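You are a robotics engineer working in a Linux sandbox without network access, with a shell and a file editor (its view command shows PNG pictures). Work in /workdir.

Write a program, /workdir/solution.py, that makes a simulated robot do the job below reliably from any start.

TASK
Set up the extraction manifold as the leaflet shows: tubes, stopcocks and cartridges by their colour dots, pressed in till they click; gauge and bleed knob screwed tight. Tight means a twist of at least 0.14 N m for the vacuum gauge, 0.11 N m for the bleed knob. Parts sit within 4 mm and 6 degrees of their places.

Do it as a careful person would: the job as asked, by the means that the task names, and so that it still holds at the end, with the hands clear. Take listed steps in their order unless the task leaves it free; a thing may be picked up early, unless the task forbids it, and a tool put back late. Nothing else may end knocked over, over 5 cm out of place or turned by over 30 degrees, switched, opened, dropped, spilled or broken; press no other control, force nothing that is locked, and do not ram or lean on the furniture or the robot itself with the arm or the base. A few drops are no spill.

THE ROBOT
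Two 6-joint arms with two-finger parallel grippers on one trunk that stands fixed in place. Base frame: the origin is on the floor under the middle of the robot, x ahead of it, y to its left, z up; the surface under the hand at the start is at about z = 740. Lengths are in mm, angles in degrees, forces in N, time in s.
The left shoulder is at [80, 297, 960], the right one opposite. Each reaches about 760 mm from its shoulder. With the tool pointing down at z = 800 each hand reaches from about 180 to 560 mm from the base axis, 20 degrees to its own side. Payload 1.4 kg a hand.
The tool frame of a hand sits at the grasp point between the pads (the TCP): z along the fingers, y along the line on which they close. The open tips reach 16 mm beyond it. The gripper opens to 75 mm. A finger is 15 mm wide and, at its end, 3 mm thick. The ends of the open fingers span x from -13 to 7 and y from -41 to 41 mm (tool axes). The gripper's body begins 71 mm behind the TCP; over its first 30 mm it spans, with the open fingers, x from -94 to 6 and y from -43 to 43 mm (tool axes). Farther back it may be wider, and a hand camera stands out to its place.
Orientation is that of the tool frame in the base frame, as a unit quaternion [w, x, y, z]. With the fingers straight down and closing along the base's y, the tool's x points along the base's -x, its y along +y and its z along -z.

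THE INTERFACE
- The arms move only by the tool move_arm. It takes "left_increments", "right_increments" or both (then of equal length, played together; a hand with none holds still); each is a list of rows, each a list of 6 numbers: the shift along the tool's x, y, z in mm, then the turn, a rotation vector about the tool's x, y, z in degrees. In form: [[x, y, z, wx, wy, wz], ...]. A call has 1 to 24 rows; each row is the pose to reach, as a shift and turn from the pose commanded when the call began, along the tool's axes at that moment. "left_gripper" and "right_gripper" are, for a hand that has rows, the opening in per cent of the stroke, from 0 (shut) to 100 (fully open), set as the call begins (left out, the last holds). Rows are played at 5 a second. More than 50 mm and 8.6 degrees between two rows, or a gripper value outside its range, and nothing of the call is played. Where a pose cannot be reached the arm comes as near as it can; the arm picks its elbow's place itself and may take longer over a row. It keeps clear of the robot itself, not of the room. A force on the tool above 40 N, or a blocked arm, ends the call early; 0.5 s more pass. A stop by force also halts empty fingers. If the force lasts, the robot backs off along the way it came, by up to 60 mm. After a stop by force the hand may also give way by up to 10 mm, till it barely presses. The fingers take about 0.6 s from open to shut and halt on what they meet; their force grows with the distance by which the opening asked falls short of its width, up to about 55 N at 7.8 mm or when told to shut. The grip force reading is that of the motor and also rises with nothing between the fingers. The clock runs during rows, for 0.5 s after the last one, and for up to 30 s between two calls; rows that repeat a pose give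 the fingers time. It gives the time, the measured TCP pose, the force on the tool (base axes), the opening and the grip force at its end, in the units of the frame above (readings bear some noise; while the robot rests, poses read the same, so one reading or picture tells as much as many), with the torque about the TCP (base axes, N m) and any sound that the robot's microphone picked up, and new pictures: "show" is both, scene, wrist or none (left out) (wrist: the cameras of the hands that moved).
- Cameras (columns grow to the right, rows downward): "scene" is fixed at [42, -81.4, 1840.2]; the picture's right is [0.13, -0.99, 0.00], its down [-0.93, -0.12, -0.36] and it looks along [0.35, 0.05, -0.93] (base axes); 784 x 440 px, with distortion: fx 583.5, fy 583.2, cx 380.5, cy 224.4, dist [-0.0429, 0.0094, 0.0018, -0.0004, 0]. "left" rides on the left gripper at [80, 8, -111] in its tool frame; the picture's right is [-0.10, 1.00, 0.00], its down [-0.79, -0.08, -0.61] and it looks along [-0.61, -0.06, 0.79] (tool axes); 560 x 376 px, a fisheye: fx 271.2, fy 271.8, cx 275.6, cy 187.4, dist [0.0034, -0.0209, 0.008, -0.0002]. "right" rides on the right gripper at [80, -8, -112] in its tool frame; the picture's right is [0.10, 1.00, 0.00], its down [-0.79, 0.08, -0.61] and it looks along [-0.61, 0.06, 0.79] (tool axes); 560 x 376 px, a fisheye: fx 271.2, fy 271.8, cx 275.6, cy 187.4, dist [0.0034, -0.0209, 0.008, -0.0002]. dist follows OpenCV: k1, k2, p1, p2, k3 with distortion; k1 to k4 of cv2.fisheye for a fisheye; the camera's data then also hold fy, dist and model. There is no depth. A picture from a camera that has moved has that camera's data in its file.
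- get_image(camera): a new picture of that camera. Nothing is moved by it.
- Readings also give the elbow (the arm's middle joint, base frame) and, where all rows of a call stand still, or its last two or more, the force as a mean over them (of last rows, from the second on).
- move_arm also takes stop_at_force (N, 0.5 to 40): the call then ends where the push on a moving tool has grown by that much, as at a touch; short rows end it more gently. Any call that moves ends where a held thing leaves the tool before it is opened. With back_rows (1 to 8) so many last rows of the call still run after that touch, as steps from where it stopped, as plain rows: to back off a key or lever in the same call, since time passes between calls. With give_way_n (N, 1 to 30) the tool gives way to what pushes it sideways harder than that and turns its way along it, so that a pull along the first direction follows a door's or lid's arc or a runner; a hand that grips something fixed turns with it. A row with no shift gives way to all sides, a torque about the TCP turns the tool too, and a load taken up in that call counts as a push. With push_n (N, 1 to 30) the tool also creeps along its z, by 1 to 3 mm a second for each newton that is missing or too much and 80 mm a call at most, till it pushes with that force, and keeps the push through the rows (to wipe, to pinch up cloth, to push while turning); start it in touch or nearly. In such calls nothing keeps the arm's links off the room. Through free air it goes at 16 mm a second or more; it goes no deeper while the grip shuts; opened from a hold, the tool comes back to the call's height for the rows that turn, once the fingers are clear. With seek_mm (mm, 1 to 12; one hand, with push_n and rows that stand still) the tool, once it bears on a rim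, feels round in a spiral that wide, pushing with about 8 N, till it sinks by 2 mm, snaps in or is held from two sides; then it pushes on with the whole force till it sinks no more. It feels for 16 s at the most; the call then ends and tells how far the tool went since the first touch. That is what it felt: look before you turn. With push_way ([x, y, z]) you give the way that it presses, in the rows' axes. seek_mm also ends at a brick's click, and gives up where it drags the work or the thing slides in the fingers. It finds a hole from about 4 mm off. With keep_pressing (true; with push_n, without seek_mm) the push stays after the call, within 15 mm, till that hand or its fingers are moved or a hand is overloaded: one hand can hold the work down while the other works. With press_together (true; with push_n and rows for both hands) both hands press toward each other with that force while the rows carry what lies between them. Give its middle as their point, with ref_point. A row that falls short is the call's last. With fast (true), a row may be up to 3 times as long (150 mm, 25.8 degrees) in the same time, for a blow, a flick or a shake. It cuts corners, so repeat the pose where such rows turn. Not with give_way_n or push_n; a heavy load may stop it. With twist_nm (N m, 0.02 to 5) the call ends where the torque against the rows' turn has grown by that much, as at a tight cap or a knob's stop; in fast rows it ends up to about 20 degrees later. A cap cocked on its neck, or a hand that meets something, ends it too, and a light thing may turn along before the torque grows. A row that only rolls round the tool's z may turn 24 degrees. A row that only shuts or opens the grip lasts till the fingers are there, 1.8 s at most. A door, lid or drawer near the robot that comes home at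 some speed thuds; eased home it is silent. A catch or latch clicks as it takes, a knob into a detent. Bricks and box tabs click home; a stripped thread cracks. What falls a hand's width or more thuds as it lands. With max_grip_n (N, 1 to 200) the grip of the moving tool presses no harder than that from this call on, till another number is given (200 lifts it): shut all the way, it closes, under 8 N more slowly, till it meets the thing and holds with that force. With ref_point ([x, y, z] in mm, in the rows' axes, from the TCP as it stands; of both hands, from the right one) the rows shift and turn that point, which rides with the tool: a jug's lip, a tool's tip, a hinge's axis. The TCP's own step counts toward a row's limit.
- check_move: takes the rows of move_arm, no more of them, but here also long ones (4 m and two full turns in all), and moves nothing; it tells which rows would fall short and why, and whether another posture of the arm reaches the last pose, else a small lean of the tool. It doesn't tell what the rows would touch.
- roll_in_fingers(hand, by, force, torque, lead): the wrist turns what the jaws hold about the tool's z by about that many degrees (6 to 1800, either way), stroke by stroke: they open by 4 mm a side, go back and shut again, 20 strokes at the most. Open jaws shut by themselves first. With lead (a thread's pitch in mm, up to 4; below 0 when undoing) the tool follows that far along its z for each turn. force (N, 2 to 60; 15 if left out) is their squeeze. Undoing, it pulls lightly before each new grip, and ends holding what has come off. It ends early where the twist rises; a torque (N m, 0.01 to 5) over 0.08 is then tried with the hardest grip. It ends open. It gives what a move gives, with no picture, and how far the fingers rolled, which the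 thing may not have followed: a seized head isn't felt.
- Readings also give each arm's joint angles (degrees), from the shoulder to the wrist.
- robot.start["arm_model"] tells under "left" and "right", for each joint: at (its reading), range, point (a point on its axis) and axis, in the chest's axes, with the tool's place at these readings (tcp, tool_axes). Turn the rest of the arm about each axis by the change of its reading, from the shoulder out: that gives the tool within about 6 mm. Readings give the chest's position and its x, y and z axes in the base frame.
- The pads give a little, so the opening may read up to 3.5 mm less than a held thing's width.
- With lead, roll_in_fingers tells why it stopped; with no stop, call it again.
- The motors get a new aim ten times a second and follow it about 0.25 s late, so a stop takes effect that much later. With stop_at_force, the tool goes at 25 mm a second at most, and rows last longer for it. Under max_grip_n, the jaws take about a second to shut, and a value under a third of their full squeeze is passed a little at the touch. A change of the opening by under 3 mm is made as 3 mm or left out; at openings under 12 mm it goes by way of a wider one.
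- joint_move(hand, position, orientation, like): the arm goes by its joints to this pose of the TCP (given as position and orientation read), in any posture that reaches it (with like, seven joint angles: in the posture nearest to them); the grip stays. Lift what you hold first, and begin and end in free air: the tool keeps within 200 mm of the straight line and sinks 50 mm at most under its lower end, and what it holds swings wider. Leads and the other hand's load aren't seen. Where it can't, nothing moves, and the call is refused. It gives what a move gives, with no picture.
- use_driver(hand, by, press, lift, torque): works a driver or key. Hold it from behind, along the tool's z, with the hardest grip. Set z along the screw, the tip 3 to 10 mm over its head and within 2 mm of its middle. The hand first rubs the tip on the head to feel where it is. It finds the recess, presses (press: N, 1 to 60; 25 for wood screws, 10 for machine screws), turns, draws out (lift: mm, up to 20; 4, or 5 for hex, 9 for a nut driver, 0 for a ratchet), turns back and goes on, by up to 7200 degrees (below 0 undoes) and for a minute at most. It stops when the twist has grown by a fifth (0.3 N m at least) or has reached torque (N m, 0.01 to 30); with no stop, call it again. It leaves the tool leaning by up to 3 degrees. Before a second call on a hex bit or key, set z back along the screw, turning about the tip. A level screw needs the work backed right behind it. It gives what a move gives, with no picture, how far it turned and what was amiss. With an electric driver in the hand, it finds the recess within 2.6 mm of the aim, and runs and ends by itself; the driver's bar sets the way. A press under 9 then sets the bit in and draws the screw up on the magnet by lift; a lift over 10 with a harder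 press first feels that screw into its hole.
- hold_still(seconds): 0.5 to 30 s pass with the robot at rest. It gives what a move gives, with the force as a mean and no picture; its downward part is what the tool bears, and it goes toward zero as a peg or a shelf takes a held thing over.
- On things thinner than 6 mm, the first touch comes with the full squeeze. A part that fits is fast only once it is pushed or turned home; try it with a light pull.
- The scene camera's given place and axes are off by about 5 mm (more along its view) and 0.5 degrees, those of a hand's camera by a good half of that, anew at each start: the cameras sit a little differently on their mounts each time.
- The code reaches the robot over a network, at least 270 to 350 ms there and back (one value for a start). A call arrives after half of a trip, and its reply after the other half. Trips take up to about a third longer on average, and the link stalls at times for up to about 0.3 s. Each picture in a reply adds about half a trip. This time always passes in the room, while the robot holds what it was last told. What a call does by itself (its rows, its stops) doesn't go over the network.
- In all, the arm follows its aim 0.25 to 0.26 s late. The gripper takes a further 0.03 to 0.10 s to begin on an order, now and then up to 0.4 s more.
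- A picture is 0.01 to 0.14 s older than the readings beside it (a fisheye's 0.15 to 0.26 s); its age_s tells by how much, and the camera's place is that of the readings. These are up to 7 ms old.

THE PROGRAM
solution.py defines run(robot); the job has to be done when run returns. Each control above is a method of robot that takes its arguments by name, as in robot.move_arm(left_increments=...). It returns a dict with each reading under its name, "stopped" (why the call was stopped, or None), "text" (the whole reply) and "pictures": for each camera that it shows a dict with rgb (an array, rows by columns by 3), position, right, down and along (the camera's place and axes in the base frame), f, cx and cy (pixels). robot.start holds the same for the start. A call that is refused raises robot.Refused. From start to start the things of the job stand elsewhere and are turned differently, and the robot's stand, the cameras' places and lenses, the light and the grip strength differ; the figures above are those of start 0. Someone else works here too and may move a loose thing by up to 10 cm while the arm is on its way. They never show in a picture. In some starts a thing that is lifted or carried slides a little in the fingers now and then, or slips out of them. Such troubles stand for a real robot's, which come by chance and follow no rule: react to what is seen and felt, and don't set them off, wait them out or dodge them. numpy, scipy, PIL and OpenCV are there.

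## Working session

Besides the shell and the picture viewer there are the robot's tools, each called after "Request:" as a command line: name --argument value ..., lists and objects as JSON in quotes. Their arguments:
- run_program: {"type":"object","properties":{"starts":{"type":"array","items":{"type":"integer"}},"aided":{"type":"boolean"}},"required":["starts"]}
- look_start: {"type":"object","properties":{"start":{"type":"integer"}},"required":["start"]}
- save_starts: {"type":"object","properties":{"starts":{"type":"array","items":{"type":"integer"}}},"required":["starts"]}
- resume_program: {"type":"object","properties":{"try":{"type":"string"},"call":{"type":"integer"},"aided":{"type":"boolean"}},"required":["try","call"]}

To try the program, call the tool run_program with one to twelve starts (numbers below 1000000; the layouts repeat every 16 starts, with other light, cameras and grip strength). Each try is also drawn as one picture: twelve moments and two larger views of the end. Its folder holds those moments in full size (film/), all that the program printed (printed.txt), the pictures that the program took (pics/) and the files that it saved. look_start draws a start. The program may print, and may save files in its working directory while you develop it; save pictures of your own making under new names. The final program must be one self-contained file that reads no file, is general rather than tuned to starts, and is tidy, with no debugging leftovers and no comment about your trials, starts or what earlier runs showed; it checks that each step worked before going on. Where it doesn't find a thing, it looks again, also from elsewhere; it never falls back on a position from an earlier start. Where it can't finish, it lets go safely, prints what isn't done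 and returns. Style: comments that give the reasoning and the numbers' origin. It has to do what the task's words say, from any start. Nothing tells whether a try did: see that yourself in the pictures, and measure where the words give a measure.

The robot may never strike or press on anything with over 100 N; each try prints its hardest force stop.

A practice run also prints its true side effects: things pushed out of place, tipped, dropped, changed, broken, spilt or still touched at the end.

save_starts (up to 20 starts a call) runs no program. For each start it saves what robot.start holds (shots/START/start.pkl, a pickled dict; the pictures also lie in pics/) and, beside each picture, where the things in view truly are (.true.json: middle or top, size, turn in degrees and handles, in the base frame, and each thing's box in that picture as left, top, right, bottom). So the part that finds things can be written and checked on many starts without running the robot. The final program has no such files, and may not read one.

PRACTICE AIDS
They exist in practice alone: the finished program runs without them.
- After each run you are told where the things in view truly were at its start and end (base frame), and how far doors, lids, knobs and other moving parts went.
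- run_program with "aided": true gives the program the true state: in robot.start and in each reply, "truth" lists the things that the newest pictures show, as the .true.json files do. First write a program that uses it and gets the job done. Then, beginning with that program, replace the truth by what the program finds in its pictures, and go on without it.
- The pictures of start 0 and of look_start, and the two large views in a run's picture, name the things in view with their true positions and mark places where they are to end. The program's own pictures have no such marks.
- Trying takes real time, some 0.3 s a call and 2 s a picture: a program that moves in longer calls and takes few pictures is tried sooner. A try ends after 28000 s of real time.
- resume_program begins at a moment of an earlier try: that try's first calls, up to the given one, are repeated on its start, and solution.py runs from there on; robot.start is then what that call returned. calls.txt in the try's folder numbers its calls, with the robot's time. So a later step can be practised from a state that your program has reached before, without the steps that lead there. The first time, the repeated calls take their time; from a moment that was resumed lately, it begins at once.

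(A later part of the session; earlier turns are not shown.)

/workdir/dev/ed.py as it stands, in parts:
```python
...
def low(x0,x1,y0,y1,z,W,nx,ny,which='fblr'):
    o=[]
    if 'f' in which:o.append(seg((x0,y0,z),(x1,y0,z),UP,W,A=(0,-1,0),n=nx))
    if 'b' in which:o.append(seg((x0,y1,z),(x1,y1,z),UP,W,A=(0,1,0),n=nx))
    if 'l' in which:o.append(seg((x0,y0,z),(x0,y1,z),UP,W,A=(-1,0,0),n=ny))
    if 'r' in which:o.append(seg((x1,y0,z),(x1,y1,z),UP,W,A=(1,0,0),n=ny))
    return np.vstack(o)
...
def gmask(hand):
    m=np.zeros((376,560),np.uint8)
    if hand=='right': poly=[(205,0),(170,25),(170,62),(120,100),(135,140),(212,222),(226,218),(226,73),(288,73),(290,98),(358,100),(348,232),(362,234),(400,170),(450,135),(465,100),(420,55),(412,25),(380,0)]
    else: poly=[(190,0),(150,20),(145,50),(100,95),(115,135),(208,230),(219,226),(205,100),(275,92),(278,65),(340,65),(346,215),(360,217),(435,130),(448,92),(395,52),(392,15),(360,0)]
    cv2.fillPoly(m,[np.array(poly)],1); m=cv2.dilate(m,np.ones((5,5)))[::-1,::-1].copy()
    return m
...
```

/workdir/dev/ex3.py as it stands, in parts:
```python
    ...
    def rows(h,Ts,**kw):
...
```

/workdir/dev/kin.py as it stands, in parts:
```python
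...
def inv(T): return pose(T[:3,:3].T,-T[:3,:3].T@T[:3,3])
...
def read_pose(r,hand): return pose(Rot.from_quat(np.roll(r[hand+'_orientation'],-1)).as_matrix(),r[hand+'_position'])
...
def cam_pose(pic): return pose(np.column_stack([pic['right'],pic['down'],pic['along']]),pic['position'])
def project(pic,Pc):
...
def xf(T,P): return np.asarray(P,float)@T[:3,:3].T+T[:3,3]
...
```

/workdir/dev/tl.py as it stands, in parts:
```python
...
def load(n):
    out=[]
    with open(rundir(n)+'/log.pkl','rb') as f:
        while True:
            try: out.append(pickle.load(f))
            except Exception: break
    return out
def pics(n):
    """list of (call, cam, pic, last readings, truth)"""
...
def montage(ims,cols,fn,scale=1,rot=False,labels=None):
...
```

View /workdir/v/a.png

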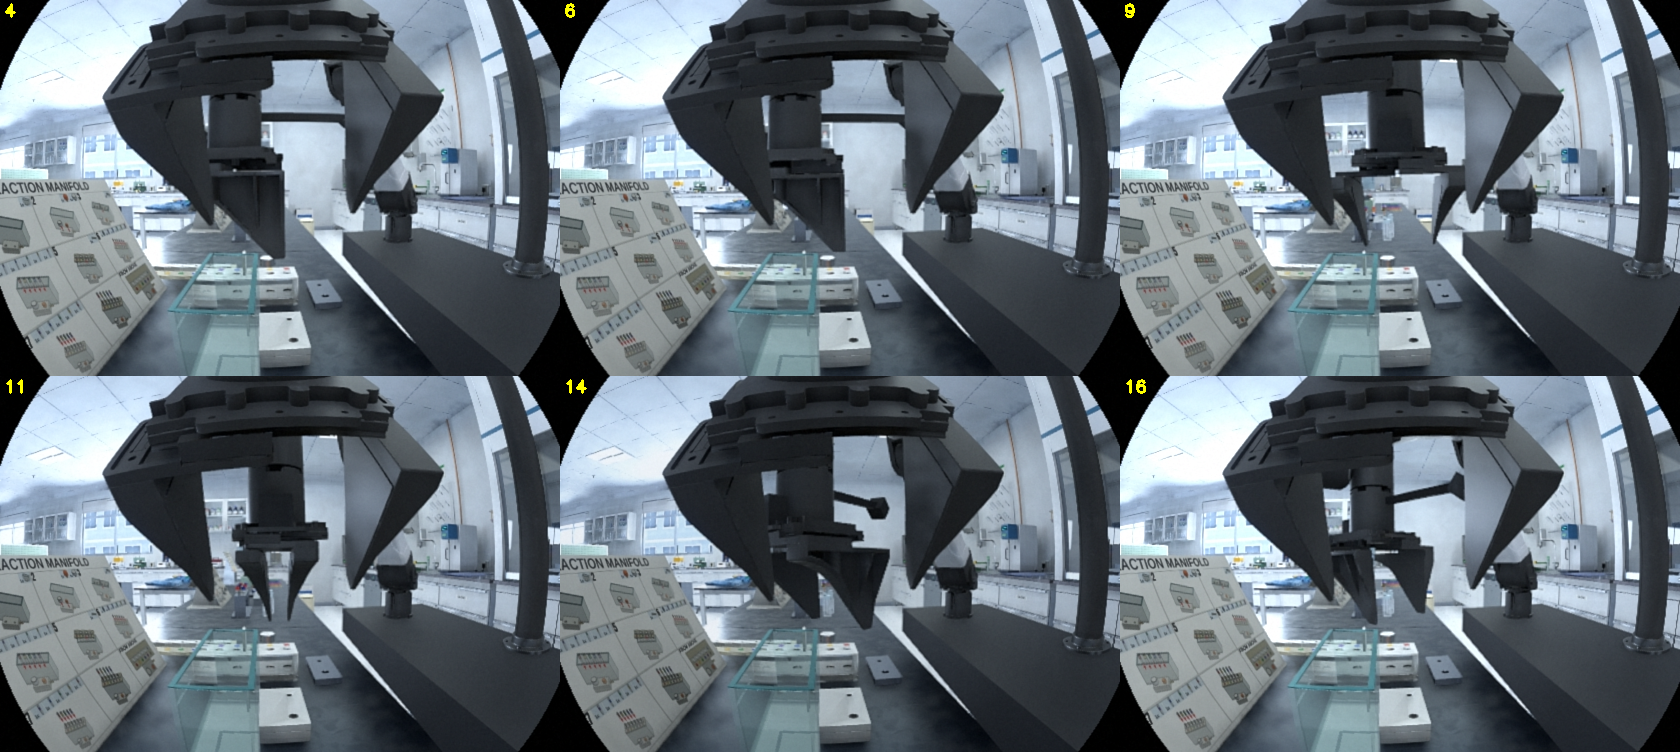

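```bash
cd /workdir/dev; cat > t1.py <<'E'
from tl import *
P={p[0]:p for p in pics(8)}
def rect(i,axis,val,lo,hi):
    _,c,p,r,_=P[i]; T=read_pose(r,'right'); A=inv(cam_pose(p))@T
    s=4; a=np.arange(lo,hi,1/s); z=np.arange(-150,40,1/s); U,Z=np.meshgrid(a,z)
    G=np.stack([U,0*U+val,Z] if axis=='y' else [0*U+val,U,Z],-1)
    uv=project(p,xf(A,G)).astype(np.float32)
    im=cv2.remap(p['rgb'],uv[...,0],uv[...,1],cv2.INTER_CUBIC); im=(255*(im/255.)**.55).astype(np.uint8)
    for v in range(-200,200,10):
        for w in range(-150,40,10):
            if lo<=v<hi: cv2.circle(im,(int((v-lo)*s),int((w+150)*s)),2 if v and w else 3,(255,0,0) if v%50 and w%50 else (255,255,0),-1)
    print(i,inv(A)[:3,3])
    return im
montage([rect(4,'y',37.5,-110,40),rect(9,'x',0,-75,75),rect(11,'x',0,-75,75)],3,'a')
E
python3 t1.py
```

```text
4 [ -7.22 277.51 -53.47]
9 [-306.89   -7.27  -57.49]
11 [-307.19   -8.16  -55.31]
```

View /workdir/v/a.png

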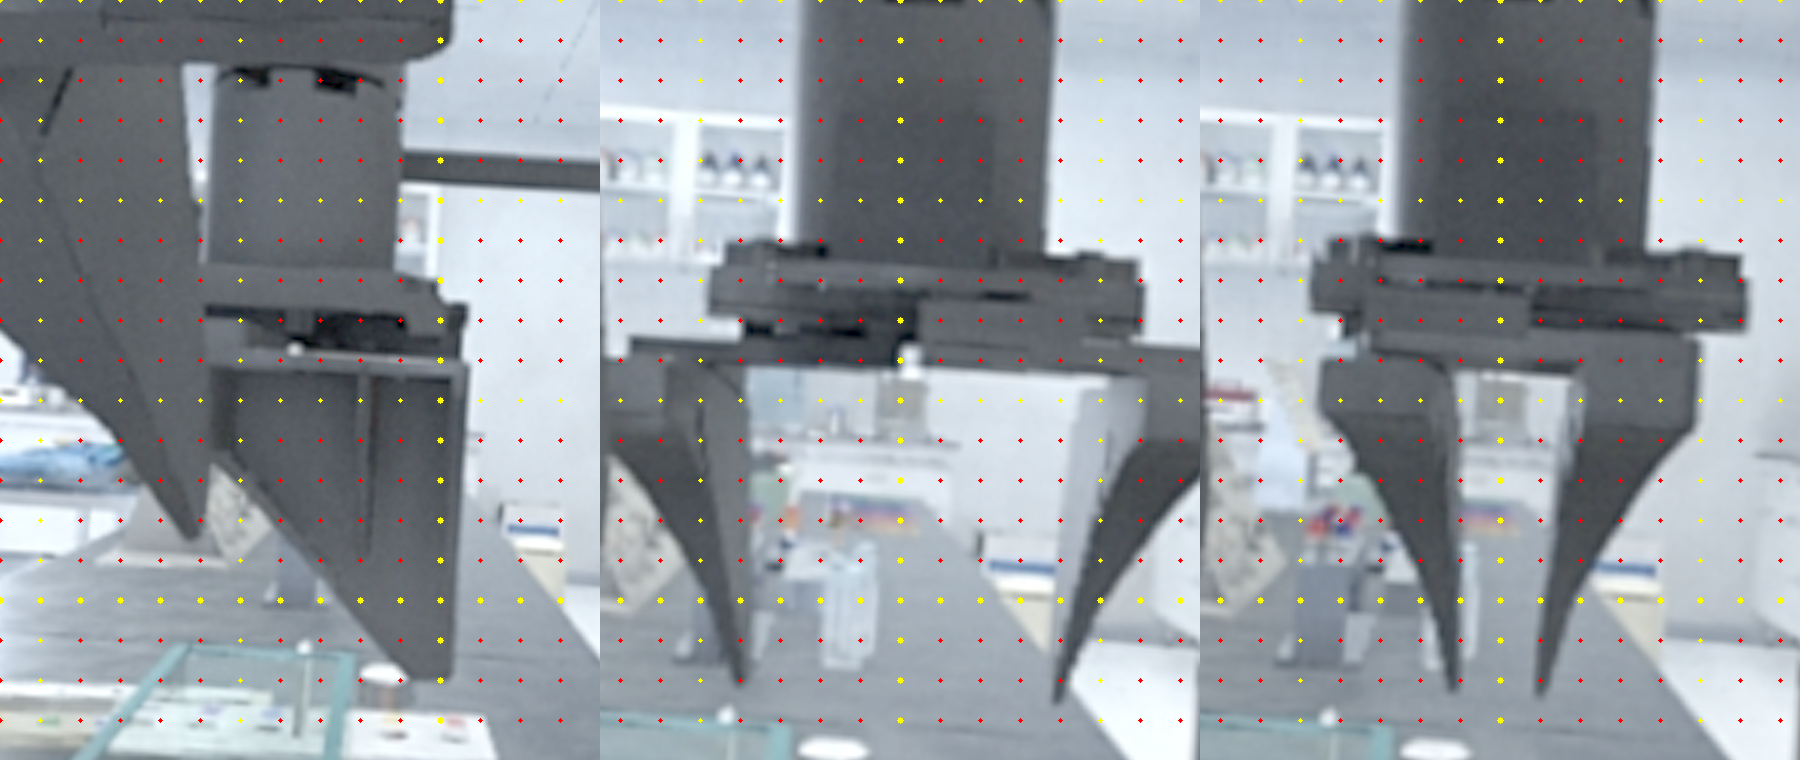

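```bash
mkdir -p /workdir/src; cd /workdir/src; cat > a_base.py <<'E'
"""Sets up the extraction manifold with two arms.

Every thing has a model: edges that the cameras match, and solids that the hands keep clear of.
A hand's picture gives the true place of that hand among the things, so each grip and each
insertion is aimed from a picture taken just before it. Lengths are in mm, angles in degrees.
"""
import itertools

import cv2
import numpy as np
from scipy.spatial.transform import Rotation

BENCH = 740.0
HANDS = ('left', 'right')
EX, EY, EZ = np.eye(3)


class Trouble(Exception):
    """A step that did not work out."""


# ---------------------------------------------------------------- poses

def turn(axis, angle):
    """Rotation matrix about the axis 0, 1 or 2."""
    c, s = np.cos(np.radians(angle)), np.sin(np.radians(angle))
    i, j = (axis + 1) % 3, (axis + 2) % 3
    matrix = np.eye(3)
    matrix[i, i] = matrix[j, j] = c
    matrix[i, j], matrix[j, i] = -s, s
    return matrix


def pose(place=(0, 0, 0), axes=None):
    matrix = np.eye(4)
    matrix[:3, 3] = place
    if axes is not None:
        matrix[:3, :3] = axes
    return matrix


def spun(axis, angle, place=(0, 0, 0)):
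    return pose(place, turn(axis, angle))


def inverse(T):
    return pose(-T[:3, :3].T @ T[:3, 3], T[:3, :3].T)


def apply(T, points):
    return np.asarray(points, float) @ T[:3, :3].T + T[:3, 3]


def from_row(row):
    """Pose of a shift and a rotation vector, as in a row of move_arm."""
    return pose(row[:3], Rotation.from_rotvec(row[3:], degrees=True).as_matrix())


def to_row(T):
    return np.r_[T[:3, 3], Rotation.from_matrix(T[:3, :3]).as_rotvec(degrees=True)]


def apart(A, B):
    """Distance and angle between two poses."""
    row = to_row(inverse(A) @ B)
    return np.linalg.norm(row[:3]), np.linalg.norm(row[3:])


def unit(v):
    return v / (np.linalg.norm(v, axis=-1, keepdims=True) + 1e-12)


def heading(v):
    return np.degrees(np.arctan2(v[1], v[0]))


def angle_between(a, b):
    return np.degrees(np.arccos(np.clip(unit(a) @ unit(b), -1, 1)))


def raised(T, height):
    return pose((0, 0, height)) @ T


def tool_pose(place, azimuth, lean):
    """Fingers down, closing level, their tips swung forward by lean toward the azimuth."""
    return pose(place, turn(2, azimuth) @ turn(1, 180 - lean))


E
cat > c_vision.py <<'E'
# ---------------------------------------------------------------- pictures

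class Picture:
    """One picture with its lens; `place` is the camera's pose as the robot gives it."""

    def __init__(self, data):
        self.rgb = np.asarray(data['rgb'])
        self.size = np.array(self.rgb.shape[1::-1])
        self.focal = np.array([data['f'], data['fy']])
        self.centre = np.array([data['cx'], data['cy']])
        self.dist = list(data['dist'])
        self.fisheye = data['model'] == 'fisheye'
        axes = np.column_stack([data['right'], data['down'], data['along']])
        self.place = pose(data['position'], Rotation.from_matrix(axes).as_matrix())
        image = self.rgb.astype(np.float32)
        self.sharp = cv2.GaussianBlur(image, (0, 0), 0.7)
        soft = cv2.GaussianBlur(image, (0, 0), 1.5 if self.fisheye else 1.1)
        self.slopes = np.dstack(np.gradient(soft, axis=(1, 0))).reshape(-1, 6)
        self.hidden = np.zeros(self.rgb.shape[:2], np.uint8)

    def bend(self, flat):
        """The lens law of OpenCV, on angles (fisheye) or tangents."""
        k, r2 = self.dist, (flat ** 2).sum(-1, keepdims=True)
        if self.fisheye:
            return flat * (1 + r2 * (k[0] + r2 * (k[1] + r2 * (k[2] + r2 * k[3]))))
        p = np.array([k[3], k[2]])
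        r2 = np.minimum(r2, 2)
        radial = 1 + r2 * (k[0] + r2 * (k[1] + r2 * k[4]))
        return flat * (radial + 2 * (flat @ p)[..., None]) + r2 * p

    def project(self, points):
        """Pixels of points given in the camera's frame."""
        side, depth = points[..., :2], points[..., 2:]
        if self.fisheye:
            off = np.linalg.norm(side, axis=-1, keepdims=True) + 1e-9
            flat = side / off * np.minimum(np.arctan2(off, depth), 1.4)
        else:
            flat = side / np.maximum(depth, 1)
        return self.bend(flat) * self.focal + self.centre

    def rays(self, pixels):
        bent = (np.asarray(pixels, float) - self.centre) / self.focal
        flat = bent.copy()
        for _ in range(8):
            flat += bent - self.bend(flat)
        off = np.linalg.norm(flat, axis=-1, keepdims=True) + 1e-9
        angle = off if self.fisheye else np.arctan(off)
        return np.concatenate([flat / off * np.sin(angle), np.cos(angle)], -1)

    def cells(self, pixels):
        whole = np.clip(np.rint(pixels).astype(np.int32), 0, self.size - 1)
        return whole[..., 1] * self.size[0] + whole[..., 0]

    def shows(self, points):
        """Which of these points lie in the picture, in the lens's field and not behind the hand."""
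        pixels = self.project(points)
        return (((pixels > 4) & (pixels < self.size - 5)).all(-1) & (unit(points)[..., 2] > 0.5)
                & (self.hidden.ravel()[self.cells(pixels)] == 0))

    def hide(self, points):
        """Rule out the part of the picture that a convex body covers."""
        pixels = self.project(points[unit(points)[:, 2] > 0.2]).astype(np.int32)
        if len(pixels) > 2:
            hull = cv2.convexHull(pixels)
            cv2.fillConvexPoly(self.hidden, hull, 1)
            cv2.polylines(self.hidden, [hull], True, 1, 7)

    def normals(self, view, edges):
        """Pixels of the edges, and the direction across each that points to its inner side."""
        pixels = self.project(apply(view, edges[:, POINT]))
        along = unit(self.project(apply(view, edges[:, POINT] + edges[:, ALONG] / 2)) - pixels)
        inward = self.project(apply(view, edges[:, POINT] + edges[:, INWARD] / 2)) - pixels
        across = along[:, ::-1] * [-1, 1]
        return pixels, across * np.where((across * inward).sum(1) < 0, -1, 1)[:, None]

    def agreement(self, pixels, across, tints):
        """-1 to 1: whether the picture changes at these pixels as each edge says it should."""
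        weights = (across[..., :, None] * tints[..., None, :]).reshape(*across.shape[:-1], 6)
        slope = np.einsum('...k,...k', self.slopes[self.cells(pixels)], weights.astype(np.float32))
        return slope / (np.abs(slope) + 4)

    def find_edges(self, pixels, across, tints, reach):
        """The step nearest to each pixel, across its edge, and whether there is one at all."""
        steps = np.arange(-reach - 1, reach + 1.1, 0.5)
        profile = 0
        for side in (-1, 0, 1):
            at = (pixels + side * across[:, ::-1] * [-1, 1])[:, None] + across[:, None] * steps[:, None]
            profile = profile + cv2.remap(self.sharp, at.astype(np.float32), None, cv2.INTER_CUBIC,
                                          borderMode=cv2.BORDER_REPLICATE) / 3
        profile = (profile * tints[:, None]).sum(2)
        slope = profile[:, 2:] - profile[:, :-2]
        before, here, after = slope[:, :-2], slope[:, 1:-1], slope[:, 2:]
        peaks = np.where((here >= before) & (here > after) & (here > 3), here, 0)
        best = np.arange(len(pixels)), (peaks * np.exp(-0.5 * (steps[2:-2] / reach) ** 2)).argmax(1)
        bow = np.minimum(before[best] - 2 * here[best] + after[best], -1e-6)
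        offset = steps[2:-2][best[1]] + np.clip((before[best] - after[best]) / bow, -1, 1) / 4
        return pixels + across * offset[:, None], peaks[best] > 0


def facing(edges, eye):
    """Which edges can be seen from a point given in their own frame."""
    sight = unit(eye - edges[:, POINT])
    return (((sight * edges[:, SHOWN]).sum(-1) > edges[:, LEAST])
            & ((sight * edges[:, TURNED]).sum(-1) <= 0))


class Fit:
    """Least-squares fit of the camera's pose and of things' poses to the edges in one picture.

    The unknowns are rows (shift and turn), each with a prior spread: one for the frame that
    carries the camera, and one for each thing. Things in the camera's own hand move with it.
    """

    def __init__(self, picture, carrier, mount, spread):
        self.picture, self.mount = picture, mount
        self.priors, self.spreads = [carrier], [np.array(spread, float)]
        self.rows = np.zeros((1, 6))
        self.items = []
        self.covariance = np.eye(6)

    def pose(self, k):
        return self.priors[k] @ from_row(self.rows[k] * self.spreads[k])

    def camera(self):
        return self.pose(0) @ self.mount

    def view(self, k):
        return inverse(self.mount if self.items[k - 1]['held'] else self.camera()) @ self.pose(k)

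    def linearise(self, k, points):
        """Pixels of a thing's points, and how they move with each unknown (in its spreads)."""
        view = self.view(k)
        seen = apply(view, points)
        pixels = self.picture.project(seen)
        lens = np.stack([self.picture.project(seen + 0.01 * e) - pixels for e in np.eye(3)], -1) * 100

        def moves(frame, local):
            shift = lens @ frame[:3, :3]
            return np.concatenate([shift, np.radians(np.cross(local[:, None], shift))], -1)

        slopes = np.zeros((len(points), 2, len(self.rows), 6))
        slopes[:, :, k] = moves(view, points) * self.spreads[k]
        if not self.items[k - 1]['held']:
            slopes[:, :, 0] = -moves(inverse(self.mount), apply(self.mount, seen)) * self.spreads[0]
        return pixels, slopes.reshape(len(points), 2, -1)

    def visible(self, k):
        item, view = self.items[k - 1], self.view(k)
        edges = item['edges']
        edges = edges[facing(edges, inverse(view)[:3, 3])]
        edges = edges[self.picture.shows(apply(view, edges[:, POINT]))]
        if item['screens'] is not None and len(edges):
            points = apply(self.pose(k), edges[:, POINT])
            sight = unit(self.camera()[:3, 3] - points)
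            probes = points[:, None] + sight[:, None] * np.geomspace(3, 130, 18)[:, None]
            edges = edges[item['screens'].distance(probes.reshape(-1, 3), 1).reshape(-1, 18).min(1) > -0.8]
        return edges

    def solve(self, tolerance):
        for _ in range(3):
            normal, right = np.eye(self.rows.size), -self.rows.ravel()
            for k, item in enumerate(self.items, 1):
                points, found, across = item['matches']
                if len(points):
                    pixels, slopes = self.linearise(k, points)
                    slopes = np.einsum('ni,nij->nj', across, slopes)
                    item['misses'] = ((found - pixels) * across).sum(1)
                    # Neighbouring samples of an edge share their errors, hence a whole pixel each.
                    weights = 1 / (1 + (item['misses'] / tolerance) ** 2) / max(1.0, tolerance) ** 2
                    normal = normal + slopes.T @ (slopes * weights[:, None])
                    right = right + slopes.T @ (weights * item['misses'])
            self.covariance = np.linalg.inv(normal)
            self.rows = self.rows + (self.covariance @ right).reshape(-1, 6)

    def search(self, k):
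        """Try the ways in which the thing may lie off in the picture, on a grid about 3 px fine."""
        edges = self.visible(k)
        edges = edges[::len(edges) // 110 + 1]
        pixels, slopes = self.linearise(k, edges[:, POINT])
        across = self.picture.normals(self.view(k), edges)[1]
        root = np.linalg.cholesky(self.covariance)
        _, sizes, ways = np.linalg.svd(slopes.reshape(2 * len(edges), -1) @ root, full_matrices=False)
        sizes = sizes[:5] / np.sqrt(len(edges))
        step = 2.5 if self.picture.fisheye else 1.5
        while np.prod(2 * (2.7 * sizes // step) + 1) > 25000:
            step *= 1.1
        grid = np.stack(np.meshgrid(*[np.arange(-(2.7 * s // step), 2.7 * s // step + 1) * step / (s + 1e-9)
                                      for s in sizes]), -1).reshape(-1, len(sizes))
        grid = grid[(grid ** 2).sum(1) < 11]
        changes = grid @ ways[:len(sizes)] @ root.T
        moved = pixels + (changes @ slopes.reshape(2 * len(edges), -1).T).reshape(len(grid), -1, 2)
        scores = self.picture.agreement(moved, across, edges[:, TINT]).mean(1) - 0.006 * (grid ** 2).sum(1)
        self.rows = self.rows + changes[scores.argmax()].reshape(-1, 6)

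    def add(self, edges, prior, spread, held=False, screens=None, least=0.5):
        """Match one more thing. Gives its number, or None if too few of its edges are found."""
        before = self.rows, self.covariance
        item = dict(edges=edges, held=held, screens=screens, share=0.0, count=0)
        self.items.append(item)
        self.priors.append(prior)
        self.spreads.append(np.array(spread, float) + 1e-3)
        self.rows = np.vstack([self.rows, np.zeros(6)])
        self.covariance = np.eye(self.rows.size)
        self.covariance[:-6, :-6] = before[1]
        k = len(self.items)
        if len(self.visible(k)) >= 10:
            self.search(k)
            for reach in (5, 3.5, 2.5, 2) if self.picture.fisheye else (3, 2, 1.5):
                shown = self.visible(k)
                if len(shown) < 10:
                    item['share'] = 0.0
                    break
                pixels, across = self.picture.normals(self.view(k), shown)
                found, there = self.picture.find_edges(pixels, across, shown[:, TINT], reach)
                item['matches'], item['misses'] = (shown[there, POINT], found[there], across[there]), np.zeros(0)
                self.solve(reach / 4)
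                item['count'] = int((np.abs(item['misses']) < (1.0 if self.picture.fisheye else 0.6)).sum())
                item['share'] = item['count'] / len(shown)
        self.last = item
        if item['share'] >= least and item['count'] >= 8:
            return k
        for kept in (self.items, self.priors, self.spreads):
            kept.pop()
        self.rows, self.covariance = before
        return None


E
```

```text
(no output)
```

```bash
cd /workdir/src; cat > b_shapes.py <<'E'
# ---------------------------------------------------------------- edges and solids

# An edge sample: its point, its direction, the way to its inner side, the change of colour on
# stepping inside, a face that must look at the camera, one that must not, and how squarely.
POINT, ALONG, INWARD, TINT, SHOWN, TURNED = (slice(k, k + 3) for k in range(0, 18, 3))
LEAST = 18
NONE = np.zeros(3)
LIGHT = np.ones(3) / 3
# Apart from LIGHT the tints sum to nothing, so they don't care how bright the background is.
TINTS = {'red': (0.8, -0.4, -0.4), 'yellow': (0.45, 0.3, -0.75), 'green': (-0.7, 1, -0.3),
         'blue': (-0.5, -0.3, 0.8), 'purple': (0.2, -1, 0.8), 'grey': (-0.5, -0.35, -0.15),
         'orange': (0.7, -0.1, -0.6), 'teal': (-1, 0.6, 0.4), 'brass': (0.5, 0.2, -0.7)}


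def samples(points, along, inward, tint, shown=EZ, turned=NONE, least=0.15):
    columns = [np.broadcast_to(np.array(v, float), np.shape(points))
               for v in (points, along, inward, tint, shown, turned)]
    return np.column_stack(columns + [np.full(len(points), least)])


def line(start, end, inward, tint, step=10, **faces):
    start, end = np.array(start, float), np.array(end, float)
    count = max(2, round(np.linalg.norm(end - start) / step))
    points = start + (end - start) * ((np.arange(count) + 0.5) / count)[:, None]
    return samples(points, unit(end - start), inward, tint, **faces)


def spokes(count, phase=0.0):
    angles = (np.arange(count) + phase) * 2 * np.pi / count
    return np.column_stack([np.cos(angles), np.sin(angles), 0 * angles])


def ring(centre, radius, tint, count=12, shown=EZ):
    """The outline of a flat dot or hole."""
    out = spokes(count)
    return samples(centre + radius * out, np.cross(EZ, out), -out, tint, shown)


def frame(x, y, z, tint, centre=(0, 0), skyline=True, step=10):
    """The outline of a level rectangle; as a skyline, only where no side face shows beside it."""
    half, centre = np.array([x, y, 0.0]), np.array([*centre, z], float)
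    return np.vstack([line(centre + half * (out - side), centre + half * (out + side), -out, tint, step,
                           turned=out * skyline) for out, side in ((EX, EY), (-EX, EY), (EY, EX), (-EY, EX))])


def skirt(x, y, z, tint, centre=(0, 0), sides=(EX, -EX, EY, -EY)):
    """The lower edges of a box's side faces."""
    half, centre = np.array([x, y, 0.0]), np.array([*centre, z], float)
    return np.vstack([line(centre + half * (out - np.cross(EZ, out)), centre + half * (out + np.cross(EZ, out)),
                           EZ, tint, shown=out) for out in sides])


def barrel(radius, low, high, tint, ends='bb', count=3):
    """A cylinder round z: its two flanks, and its ends as a band's border (b), free (f) or unseen."""
    out, edges = spokes(20), []
    for z, way in itertools.product(low + (high - low) * (np.arange(count) + 0.5) / count, (0.5, -0.5)):
        edges.append(samples(radius * out + z * EZ, EZ, -out, tint, spokes(20, way), spokes(20, -way), 0))
    out = spokes(14)
    for z, way, end in ((low, -EZ, ends[0]), (high, EZ, ends[1])):
        rim = radius * out + z * EZ, np.cross(EZ, out)
        if end in 'bf':
            edges.append(samples(*rim, -way, tint, out, way * (end == 'f'), 0.2))
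        if end == 'f':
            edges.append(samples(*rim, -out, tint, way, out, 0))
    return np.vstack(edges)


def moved(T, edges):
    edges = edges.copy()
    edges[:, :18] = (edges[:, :18].reshape(-1, 3) @ T[:3, :3].T).reshape(-1, 18)
    edges[:, POINT] += T[:3, 3]
    return edges


def block(x, y, z, rounded=0.0):
    """A solid from its three ranges: its pose, half sizes and the radius of its upright edges."""
    ranges = np.array([x, y, z], float)
    return pose(ranges.mean(1)), np.ptp(ranges, axis=1) / 2, rounded


def rod(radius, low, high, x=0.0, y=0.0):
    return block((x - radius, x + radius), (y - radius, y + radius), (low, high), radius)


class Solids:
    """A set of placed solids that tells how far points are from it."""

    def __init__(self, solids):
        self.poses = np.array([s[0] for s in solids]).reshape(-1, 4, 4)
        self.halves = np.array([s[1] for s in solids]).reshape(-1, 3)
        self.rounds = np.array([s[2] for s in solids])
        extent = np.einsum('mij,mj->mi', np.abs(self.poses[:, :3, :3]), self.halves)
        self.low, self.high = self.poses[:, :3, 3] - extent, self.poses[:, :3, 3] + extent

    def distance(self, points, within):
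        """Distance of each point, below 0 inside; exact only up to `within`."""
        result = np.full(len(points), float(within))
        near = ((self.low < points.max(0) + within) & (self.high > points.min(0) - within)).all(1)
        for m in np.flatnonzero(near):
            close = np.flatnonzero(((points > self.low[m] - within) & (points < self.high[m] + within)).all(1))
            if len(close):
                over = np.abs((points[close] - self.poses[m, :3, 3]) @ self.poses[m, :3, :3]) - self.halves[m]
                a, b = over[:, 0] + self.rounds[m], over[:, 1] + self.rounds[m]
                a, b = outside(a, b) - self.rounds[m], over[:, 2]
                result[close] = np.minimum(result[close], outside(a, b))
        return result


def outside(a, b):
    return np.hypot(np.maximum(a, 0), np.maximum(b, 0)) + np.minimum(np.maximum(a, b), 0)


E
cd ../dev; cat > lib.py <<'E'
import glob
for f in sorted(glob.glob('/workdir/src/*.py')): exec(compile(open(f).read(),f,'exec'))
import tl, pickle
from tl import load, pics, montage, survey, truth0, rundir
def tcp(r,hand): return pose(r[hand+'_position'],Rotation.from_quat(np.roll(r[hand+'_orientation'],-1)).as_matrix())
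def drawfit(fit,sc=2,im=None):
    p=fit.picture
    if im is None:
        im=p.rgb.copy(); im[p.hidden>0]=im[p.hidden>0]*.6+np.array([60,0,0])
        im=cv2.resize(im,None,fx=sc,fy=sc,interpolation=cv2.INTER_CUBIC)
    for k,it in enumerate(fit.items,1):
        e=fit.visible(k)
        for u in p.project(apply(fit.view(k),e[:,POINT])): cv2.circle(im,tuple(np.round(((u+.5)*sc-.5)*4).astype(int)),4,(255,0,255),-1,cv2.LINE_AA,2)
    return im
E
cat > ba2.py <<'E'
from lib import *
from ed import gmask
P={p[0]:p for p in pics(4) if p[0]>=50 and p[0]<=63}
d=dict(hx=130,hy0=-72,hy1=72,hz=30,cx=0,ty=48,sy=-48,tb0=80,tb1=98,tr=8.2,tt=104,cb0=46,cb1=66,cr=7.7,ct=78,cf=10.5,s0=47,s1=57,sr=5.5,sh=2.5,pr=5,pt=44,pz=30,lz0=34,lz1=46,ly=16,hr=8.5,cy=0)
def model(d):
    E=[frame(d['hx'],(d['hy1']-d['hy0'])/2,d['hz'],LIGHT,(d['cx'],(d['hy1']+d['hy0'])/2),False),ring((-105,d['cy'],d['hz']),d['hr'],-LIGHT)]
    for k,c in enumerate('green purple red blue yellow'.split()):
        E.append(moved(pose((42*k-105,d['ty'],0)),np.vstack([barrel(d['tr'],d['tb0'],d['tb1'],TINTS[c]),barrel(d['tr'],45,d['tt'],LIGHT,'-f',4)])))
    for k,c in enumerate('purple red green yellow blue'.split()):
        if k: E.append(moved(pose((42*k-105,d['cy'],0)),np.vstack([barrel(d['cr'],d['cb0'],d['cb1'],TINTS[c]),barrel(d['cf'],d['ct']-1.5,d['ct'],LIGHT,'-f',1)])))
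    for k,c in enumerate('yellow blue purple red green'.split()):
        E.append(moved(pose((42*k-105,d['sy'],0)),np.vstack([barrel(d['sr'],d['s0'],d['s1'],TINTS[c],'bf',2)])))
    E.append(moved(pose((105,d['sy'],0)),np.vstack([barrel(d['pr'],d['pz'],d['pt'],-LIGHT,'b-',2),ring((0,0,d['pt']),d['pr'],LIGHT)])))
    E=np.vstack(E); return np.column_stack([E,np.arange(len(E))])
T0=spun(2,-95.4,(0,0,740)); T0[:2,3]=np.array([377,203])-(T0[:3,:3]@[-21,48,0])[:2]
def run(d):
    fits={}
    for i,(n,c,p,r,_) in P.items():
        pic=Picture(p); pic.hidden=gmask(c); T=tcp(r,c); f=Fit(pic,T,inverse(T)@pic.place,[4,4,4,2.5,2.5,2.5])
        k=f.add(model(d),T0,[0]*6,least=.2); print(i,k,f.last['share'],f.last['count'],f.rows[0]*f.spreads[0])
        if k: fits[i]=f
    return fits
fits=run(d)
free=[k for k in d if k not in('ty',)]
x=np.r_[[d[k] for k in free],np.zeros(6*len(fits))].astype(float); x0=x.copy(); sig=np.r_[np.full(len(free),4.),np.tile([9,9,9,3,3,3],len(fits))]
def unpack(x): return {**d,**dict(zip(free,x))},[f.view(1)@from_row(x[len(free)+6*k:][:6]) for k,f in enumerate(fits.values())]
for R in [8,8,6,5,4,3,3,2,2]:
    dd,V=unpack(x); M=model(dd); ms=[]
    for f,v in zip(fits.values(),V):
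        e=M[facing(M,inverse(v)[:3,3])]; e=e[f.picture.shows(apply(v,e[:,:3]))]; u,a=f.picture.normals(v,e); q,ok=f.picture.find_edges(u,a,e[:,TINT],R); ms.append((e[ok,19].astype(int),q[ok],a[ok]))
    def res(x):
        dd,V=unpack(x); M=model(dd)
        if len(M)!=n0: return None
        return np.concatenate([((f.picture.project(apply(v,M[k,:3]))-q)*a).sum(1) for f,v,(k,q,a) in zip(fits.values(),V,ms)])
    n0=len(M); r=res(x); J=np.column_stack([(res(x+1e-4*e)-r)/1e-4 for e in np.eye(len(x))]); dx=0*x
    for it in range(8):
        w=1/(1+((r+J@dx)/(.2*R))**2)/.5**2; H=J.T@(J*w[:,None])+np.diag(sig**-2.); dx=-np.linalg.solve(H,J.T@(w*r)+(x-x0)/sig**2)
    x=x+dx; print(R,len(r),np.median(abs(r)))
dd,V=unpack(x); print(' '.join(f'{k}={dd[k]:.2f}' for k in free))
fits=run(dd)
montage([drawfit(fits[i]) for i in (52,58)],1,'a',1,True)
E
python3 ba2.py
```

```text
50 1 0.5714285714285714 172 [ 2.23 -0.77  0.87  1.1  -0.31 -4.67]
52 1 0.6481994459833795 234 [-0.04 -1.6   2.62  0.63  2.34 -4.65]
54 1 0.6831168831168831 263 [ 1.15 -3.45  2.42  1.29  1.22 -4.48]
56 1 0.6603260869565217 243 [-0.91 -1.64  0.72  0.72  1.48 -4.35]
58 1 0.6045918367346939 237 [ 1.5  -2.5   1.24  0.93  2.38 -4.66]
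61 1 0.6593406593406593 180 [ 0.   -1.75  2.51  0.82  0.19 -4.62]
63 1 0.6017316017316018 139 [-0.1  -1.68 -2.24 -0.46  0.59 -4.11]
8 2238 0.6090432064368523
8 2246 0.20026707356897516
6 2237 0.1934405317345787
5 2234 0.18288826452206736
4 2228 0.17693731006896565
3 2212 0.17596017670251804
3 2212 0.16858352754935696
2 2196 0.16749177069789384
2 2196 0.1594614876069454
hx=128.05 hy0=-70.13 hy1=69.93 hz=28.87 cx=-0.04 sy=-47.94 tb0=81.25 tb1=99.02 tr=8.10 tt=102.89 cb0=47.39 cb1=66.81 cr=7.81 ct=76.78 cf=10.45 s0=46.75 s1=55.59 sr=5.87 sh=2.50 pr=5.69 pt=46.81 pz=28.44 lz0=34.00 lz1=46.00 ly=16.00 hr=8.83 cy=-0.05
50 1 0.8360655737704918 255 [ 1.53 -0.88  2.65  1.01  0.16 -4.65]
52 1 0.925414364640884 335 [ 2.04 -1.3   2.9   1.04  0.16 -4.64]
54 1 0.8969072164948454 348 [ 3.29 -4.    3.44  0.97 -0.58 -4.47]
56 1 0.8861788617886179 327 [-0.07 -1.85  2.05  0.6   0.68 -4.4 ]
58 1 0.9187817258883249 362 [ 3.11 -2.8   2.    0.83  0.77 -4.69]
61 1 0.8690909090909091 239 [ 0.27 -1.92  2.46  1.15 -0.65 -4.54]
63 1 0.8951965065502183 205 [-0.12 -3.05  2.17  1.11 -0.67 -4.38]
```

View /workdir/v/a.png

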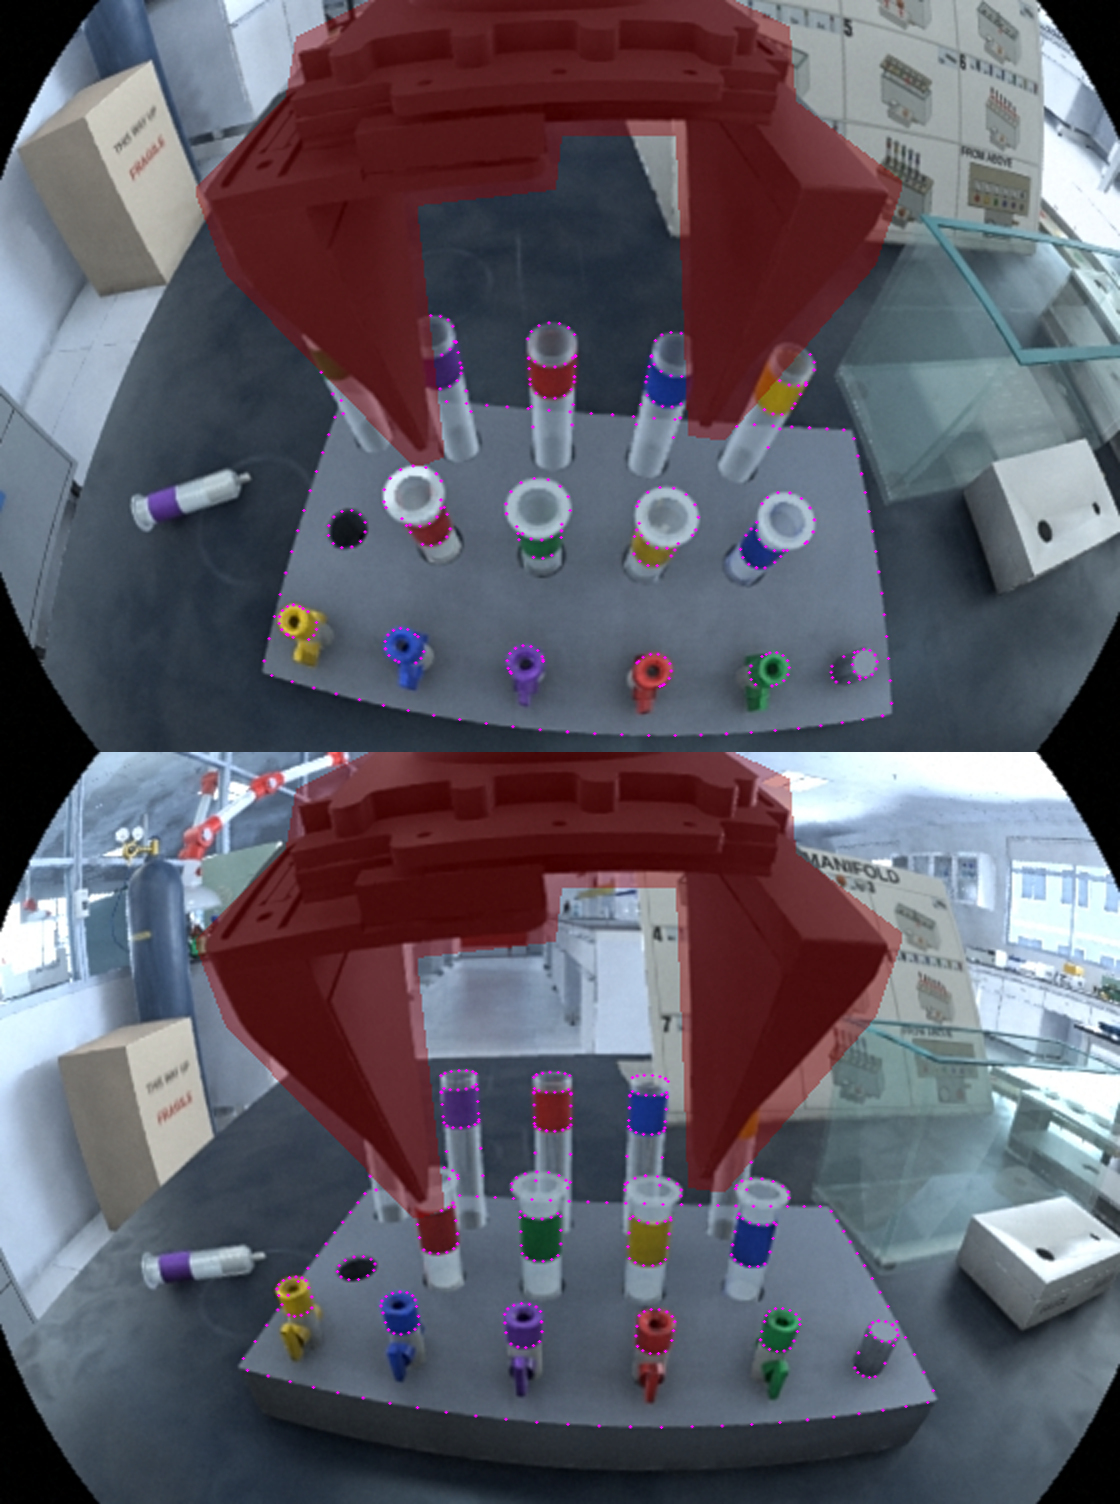

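```bash
cd /workdir/dev; cat > bag.py <<'E'
from lib import *
def bundle(views,d,objs,Rs,fixed=(),dsig=4.,camsig=(9,9,9,3,3,3),verbose=True):
    """views: list of (Picture, camera pose, [names]); objs: name -> (model fn, pose, sigma6)"""
    free=[k for k in d if k not in fixed]; names=list(objs); nf=len(free)
    x=np.r_[[d[k] for k in free],np.zeros(6*len(names)+6*len(views))].astype(float); x0=x.copy()
    sig=np.r_[np.full(nf,dsig),np.ravel([np.array(objs[n][2])+1e-3 for n in names]),np.tile(np.array(camsig)+1e-3,len(views))]
    def unpack(x):
        dd={**d,**dict(zip(free,x))}
        O={n:objs[n][1]@from_row(x[nf+6*k:][:6]) for k,n in enumerate(names)}
        C=[v[1]@from_row(x[nf+6*len(names)+6*k:][:6]) for k,v in enumerate(views)]
        return dd,O,C
    for R in Rs:
        dd,O,C=unpack(x); M={n:objs[n][0](dd) for n in names}; ms=[]
        for j,(p,_,ns) in enumerate(views):
            for n in ns:
                v=inverse(C[j])@O[n]; e=np.column_stack([M[n],np.arange(len(M[n]))]); e=e[facing(e,inverse(v)[:3,3])]; e=e[p.shows(apply(v,e[:,:3]))]
                if len(e)<3: continue
                u,a=p.normals(v,e); q,ok=p.find_edges(u,a,e[:,TINT],R); ms.append((j,n,e[ok,19].astype(int),q[ok],a[ok]))
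        def res(x,only=None,M=M):
            dd,O,C=unpack(x)
            if only=='d': M={n:objs[n][0](dd) for n in names}
            return np.concatenate([((views[j][0].project(apply(inverse(C[j])@O[n],M[n][k,:3]))-q)*a).sum(1) for j,n,k,q,a in ms])
        r=res(x); J=np.column_stack([(res(x+1e-5*e,'d' if i<nf else None)-r)/1e-5 for i,e in enumerate(np.eye(len(x)))]); dx=0*x
        for it in range(8):
            w=1/(1+((r+J@dx)/(.2*R))**2)/.5**2; H=J.T@(J*w[:,None])+np.diag(sig**-2.); dx=-np.linalg.solve(H,J.T@(w*r)+(x-x0)/sig**2)
        x=x+dx
    dd,O,C=unpack(x); sd=np.sqrt(np.diag(np.linalg.inv(H)))
    if verbose: print(len(r),np.median(abs(r)),' '.join(f'{k}={dd[k]:.2f}({s:.1f})' for k,s in zip(free,sd)))
    return dd,O,C
def drawv(p,C,items,sc=2):
    im=cv2.resize(p.rgb,None,fx=sc,fy=sc,interpolation=cv2.INTER_CUBIC)
    for T,e in items:
        v=inverse(C)@T; e=e[facing(e,inverse(v)[:3,3])]; e=e[p.shows(apply(v,e[:,:3]))]
        for u in p.project(apply(v,e[:,POINT])): cv2.circle(im,tuple(np.round(((u+.5)*sc-.5)*4).astype(int)),4,(255,0,255),-1,cv2.LINE_AA,2)
    return im
E
cat > t2.py <<'E'
from bag import *
from ed import gmask
dd,O,C=pickle.load(open('ba1.pkl','rb')); print({k:round(v,1) for k,v in dd.items()}); print({k:(v[:3,3],heading(v[:3,0])) for k,v in O.items()},list(C))
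P={p[0]:p for p in pics(4)}
def tri(obs):
    A=0;b=0
    for i,uv in obs:
        p=Picture(P[i][2]); c=C[i] if i in C else p.place
        d=c[:3,:3]@p.rays(np.array([559,375])-uv if p.fisheye else uv); M=np.eye(3)-np.outer(d,d); A=A+M;b=b+M@c[:3,3]
    return np.linalg.solve(A,b)
def plane(i,uv,z):
    p=Picture(P[i][2]); c=C[i] if i in C else p.place
    d=c[:3,:3]@p.rays(np.array([559,375])-np.array(uv) if p.fisheye else uv); return c[:3,3]+d*(z-c[2,3])/d[2]
print('leaflet',plane(10,(77,183),740),plane(10,(317,181),740),plane(12,(27,207),740),plane(12,(317,210),740))
print('gauge',tri([(41,(493,188)),(43,(331,224)),(45,(315,191))]))
print('knob',tri([(41,(427,210)),(10,(403,378))]), tri([(43,(268,231)),(45,(252,213))]))
E
python3 t2.py
```

```text
{'pitch': 36, 'rdy': np.float64(-24.1), 'rz': np.float64(61.2), 'rdr': np.float64(6.7), 'rhy': np.float64(0.3), 'rhr': np.float64(8.5), 'rx': np.float64(109.1), 'ry': np.float64(36.5), 'lpitch': np.float64(36.0), 'ldy': np.float64(-28.7), 'lz': np.float64(29.2), 'ldr': np.float64(7.6), 'lhy': np.float64(0.7), 'lhz': np.float64(40.7), 'lhr': np.float64(2.8), 'lx': np.float64(121.8), 'ly': np.float64(47.9), 'lz0': np.float64(28.7), 'bx': np.float64(109.0), 'by': np.float64(12.4), 'bz': np.float64(41.2), 'tx': np.float64(118.4), 'ty': np.float64(45.2), 'tz': np.float64(122.9), 'tix': np.float64(110.9), 'tiy': np.float64(37.9), 'kx0': np.float64(-56.3), 'kx1': np.float64(56.7), 'ky0': np.float64(-114.5), 'ky1': np.float64(-45.1), 'kz': np.float64(32.7), 'kz0': np.float64(2.0), 'gx': np.float64(-31.7), 'gy': np.float64(-93.4), 'gr': np.float64(6.5), 'nx': np.float64(32.2), 'ny': np.float64(-93.5), 'nr': np.float64(4.0), 'yx': 135, 'yy': 75, 'yz': 30, 'sx': np.float64(65.3), 'sy': np.float64(28.2), 'sz': np.float64(15.1), 'sgx':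 np.float64(-31.8), 'sgr': np.float64(6.9), 'skx': np.float64(31.9), 'skr': np.float64(4.4)}
{'rack': (array([ 404.05, -275.76,  740.  ]), np.float64(4.227734843294467)), 'lid': (array([ 563.97, -378.21,  740.  ]), np.float64(-171.68651027620356)), 'tank': (array([405.57, -88.44, 740.  ]), np.float64(-86.16964291281575)), 'stand': (array([ 237.94, -285.29,  740.  ]), np.float64(-86.20073990542528))} [5, 8, 10, 12, 14, 31, 33, 35, 37, 39, 41, 43, 45]
leaflet [570.38 121.4  740.  ] [ 605.26 -302.58  740.  ] [551.59 212.81 740.  ] [ 602.53 -303.51  740.  ]
gauge [ 368.26 -475.46  776.28]
knob [ 350.95 -399.9   757.51] [ 391.2  -432.07  750.73]
```

```bash
cd /workdir/dev; cat > t2.py <<'E'
from bag import *
from ed import gmask
_,O,C=pickle.load(open('ba1.pkl','rb'))
P={p[0]:p for p in pics(4)}
pic={}
for i in C: pic[i]=Picture(P[i][2]); pic[i].hidden=gmask('right')
def leaf(d):
    T=spun(0,d['lean'],(0,0,d['z0'])); h=d['h']/2
    return moved(T,frame(d['w'],h,0,LIGHT,(0,h),False,step=h/14.01))
d=dict(lean=70,z0=1,w=212,h=320)
L=spun(2,-85.3,(587.5,-90.5,740))
def sub(l):
    return lambda d:l
views=[(pic[i],C[i],['leaf']) for i in (5,8,10,12,14,31,33,35,41,43,45)]
def leaf(d):
    T=spun(0,d['lean'],(0,0,d['z0'])); w,h=d['w'],d['h']
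    return moved(T,np.vstack([samples(np.linspace((-w,0,0),(w,0,0),30),EX,EY,LIGHT),samples(np.linspace((-w,0,0),(-w,h/2,0),12),EY,EX,LIGHT),samples(np.linspace((w,0,0),(w,h/2,0),12),EY,-EX,LIGHT),
       samples(np.linspace((-w,h/2,0),(-w,h,0),12),EY,EX,-LIGHT),samples(np.linspace((w,h/2,0),(w,h,0),12),EY,-EX,-LIGHT),samples(np.linspace((-w,h,0),(w,h,0),30),EX,-EY,-LIGHT)]))
dd,OO,CC=bundle(views,d,{'leaf':(leaf,L,[10,10,0,0,0,3])},[14,12,10,8,6,4,3,2],dsig=20,camsig=[0]*6); print(to_row(OO['leaf']))
ims=[drawv(pic[i],C[i],[(OO['leaf'],leaf(dd))],1.5)[::-1,::-1] for i in (10,14)]
sp=Picture(P[3][2]) if 3 in P else None
def gauge(d): return np.vstack([ring((0,0,d['gz']),d['dr'],LIGHT,24),barrel(d['gr'],d['g0'],d['gz']-1,-LIGHT,'f-')])
def knob(d): return barrel(d['kr'],d['k0'],d['k1'],TINTS['orange'],'ff')
def lying(d): return moved(pose((0,0,d['kr']))@spun(1,90)@pose((0,0,-20)),np.vstack([knob(d),barrel(d['sr'],0,d['k0']-3,TINTS['brass'],'f-',2)]))
d=dict(gz=36,dr=19.5,gr=20,g0=14,kr=12,k0=12,k1=26,sr=4)
views=[(pic[i],C[i],['gauge','knob' if i<42 else 'lying']) for i in (5,8,10,31,33,35,41,43,45)]
dd,OO,CC=bundle(views,d,{'gauge':(gauge,pose((368,-475.5,740)),[4,4,0,0,0,0]),'knob':(knob,pose((351,-400,740)),[4,4,0,0,0,0]),'lying':(lying,spun(2,150,(391,-432,740)),[4,4,0,0,10,20])},[8,8,6,6,4,3,2,2],camsig=[.5,.5,.5,.1,.1,.1])
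print({k:to_row(v) for k,v in OO.items()})
for (p,_,ns),c in list(zip(views,CC))[-3:]:
    im=drawv(p,c,[(OO[n],dict(gauge=gauge,knob=knob,lying=lying)[n](dd)) for n in ns],5)[::-1,::-1]
    ims.append(im[150*5:260*5,(390 if 'knob' in ns else 215)*5:][:,:168*5])
montage(ims,2,'a')
E
python3 t2.py
```

```text
324 0.22955911686898361 lean=59.87(0.1) z0=2.94(0.2) w=211.00(0.2) h=363.12(1.3)
[583.99 -92.77 740.     0.     0.   -85.42]
223 0.17665683222881806 gz=39.64(0.3) dr=20.76(0.1) gr=20.91(0.2) g0=18.26(0.5) kr=12.97(0.1) k0=14.05(0.5) k1=27.97(0.4) sr=-1.25(0.2)
{'gauge': array([ 366.89, -474.15,  740.  ,   -0.  ,   -0.  ,    0.  ]), 'knob': array([ 346.03, -396.09,  740.  ,   -0.  ,   -0.  ,   -0.  ]), 'lying': array([ 381.27, -430.3 ,  740.  ,    9.61,   -2.58,  142.14])}
```

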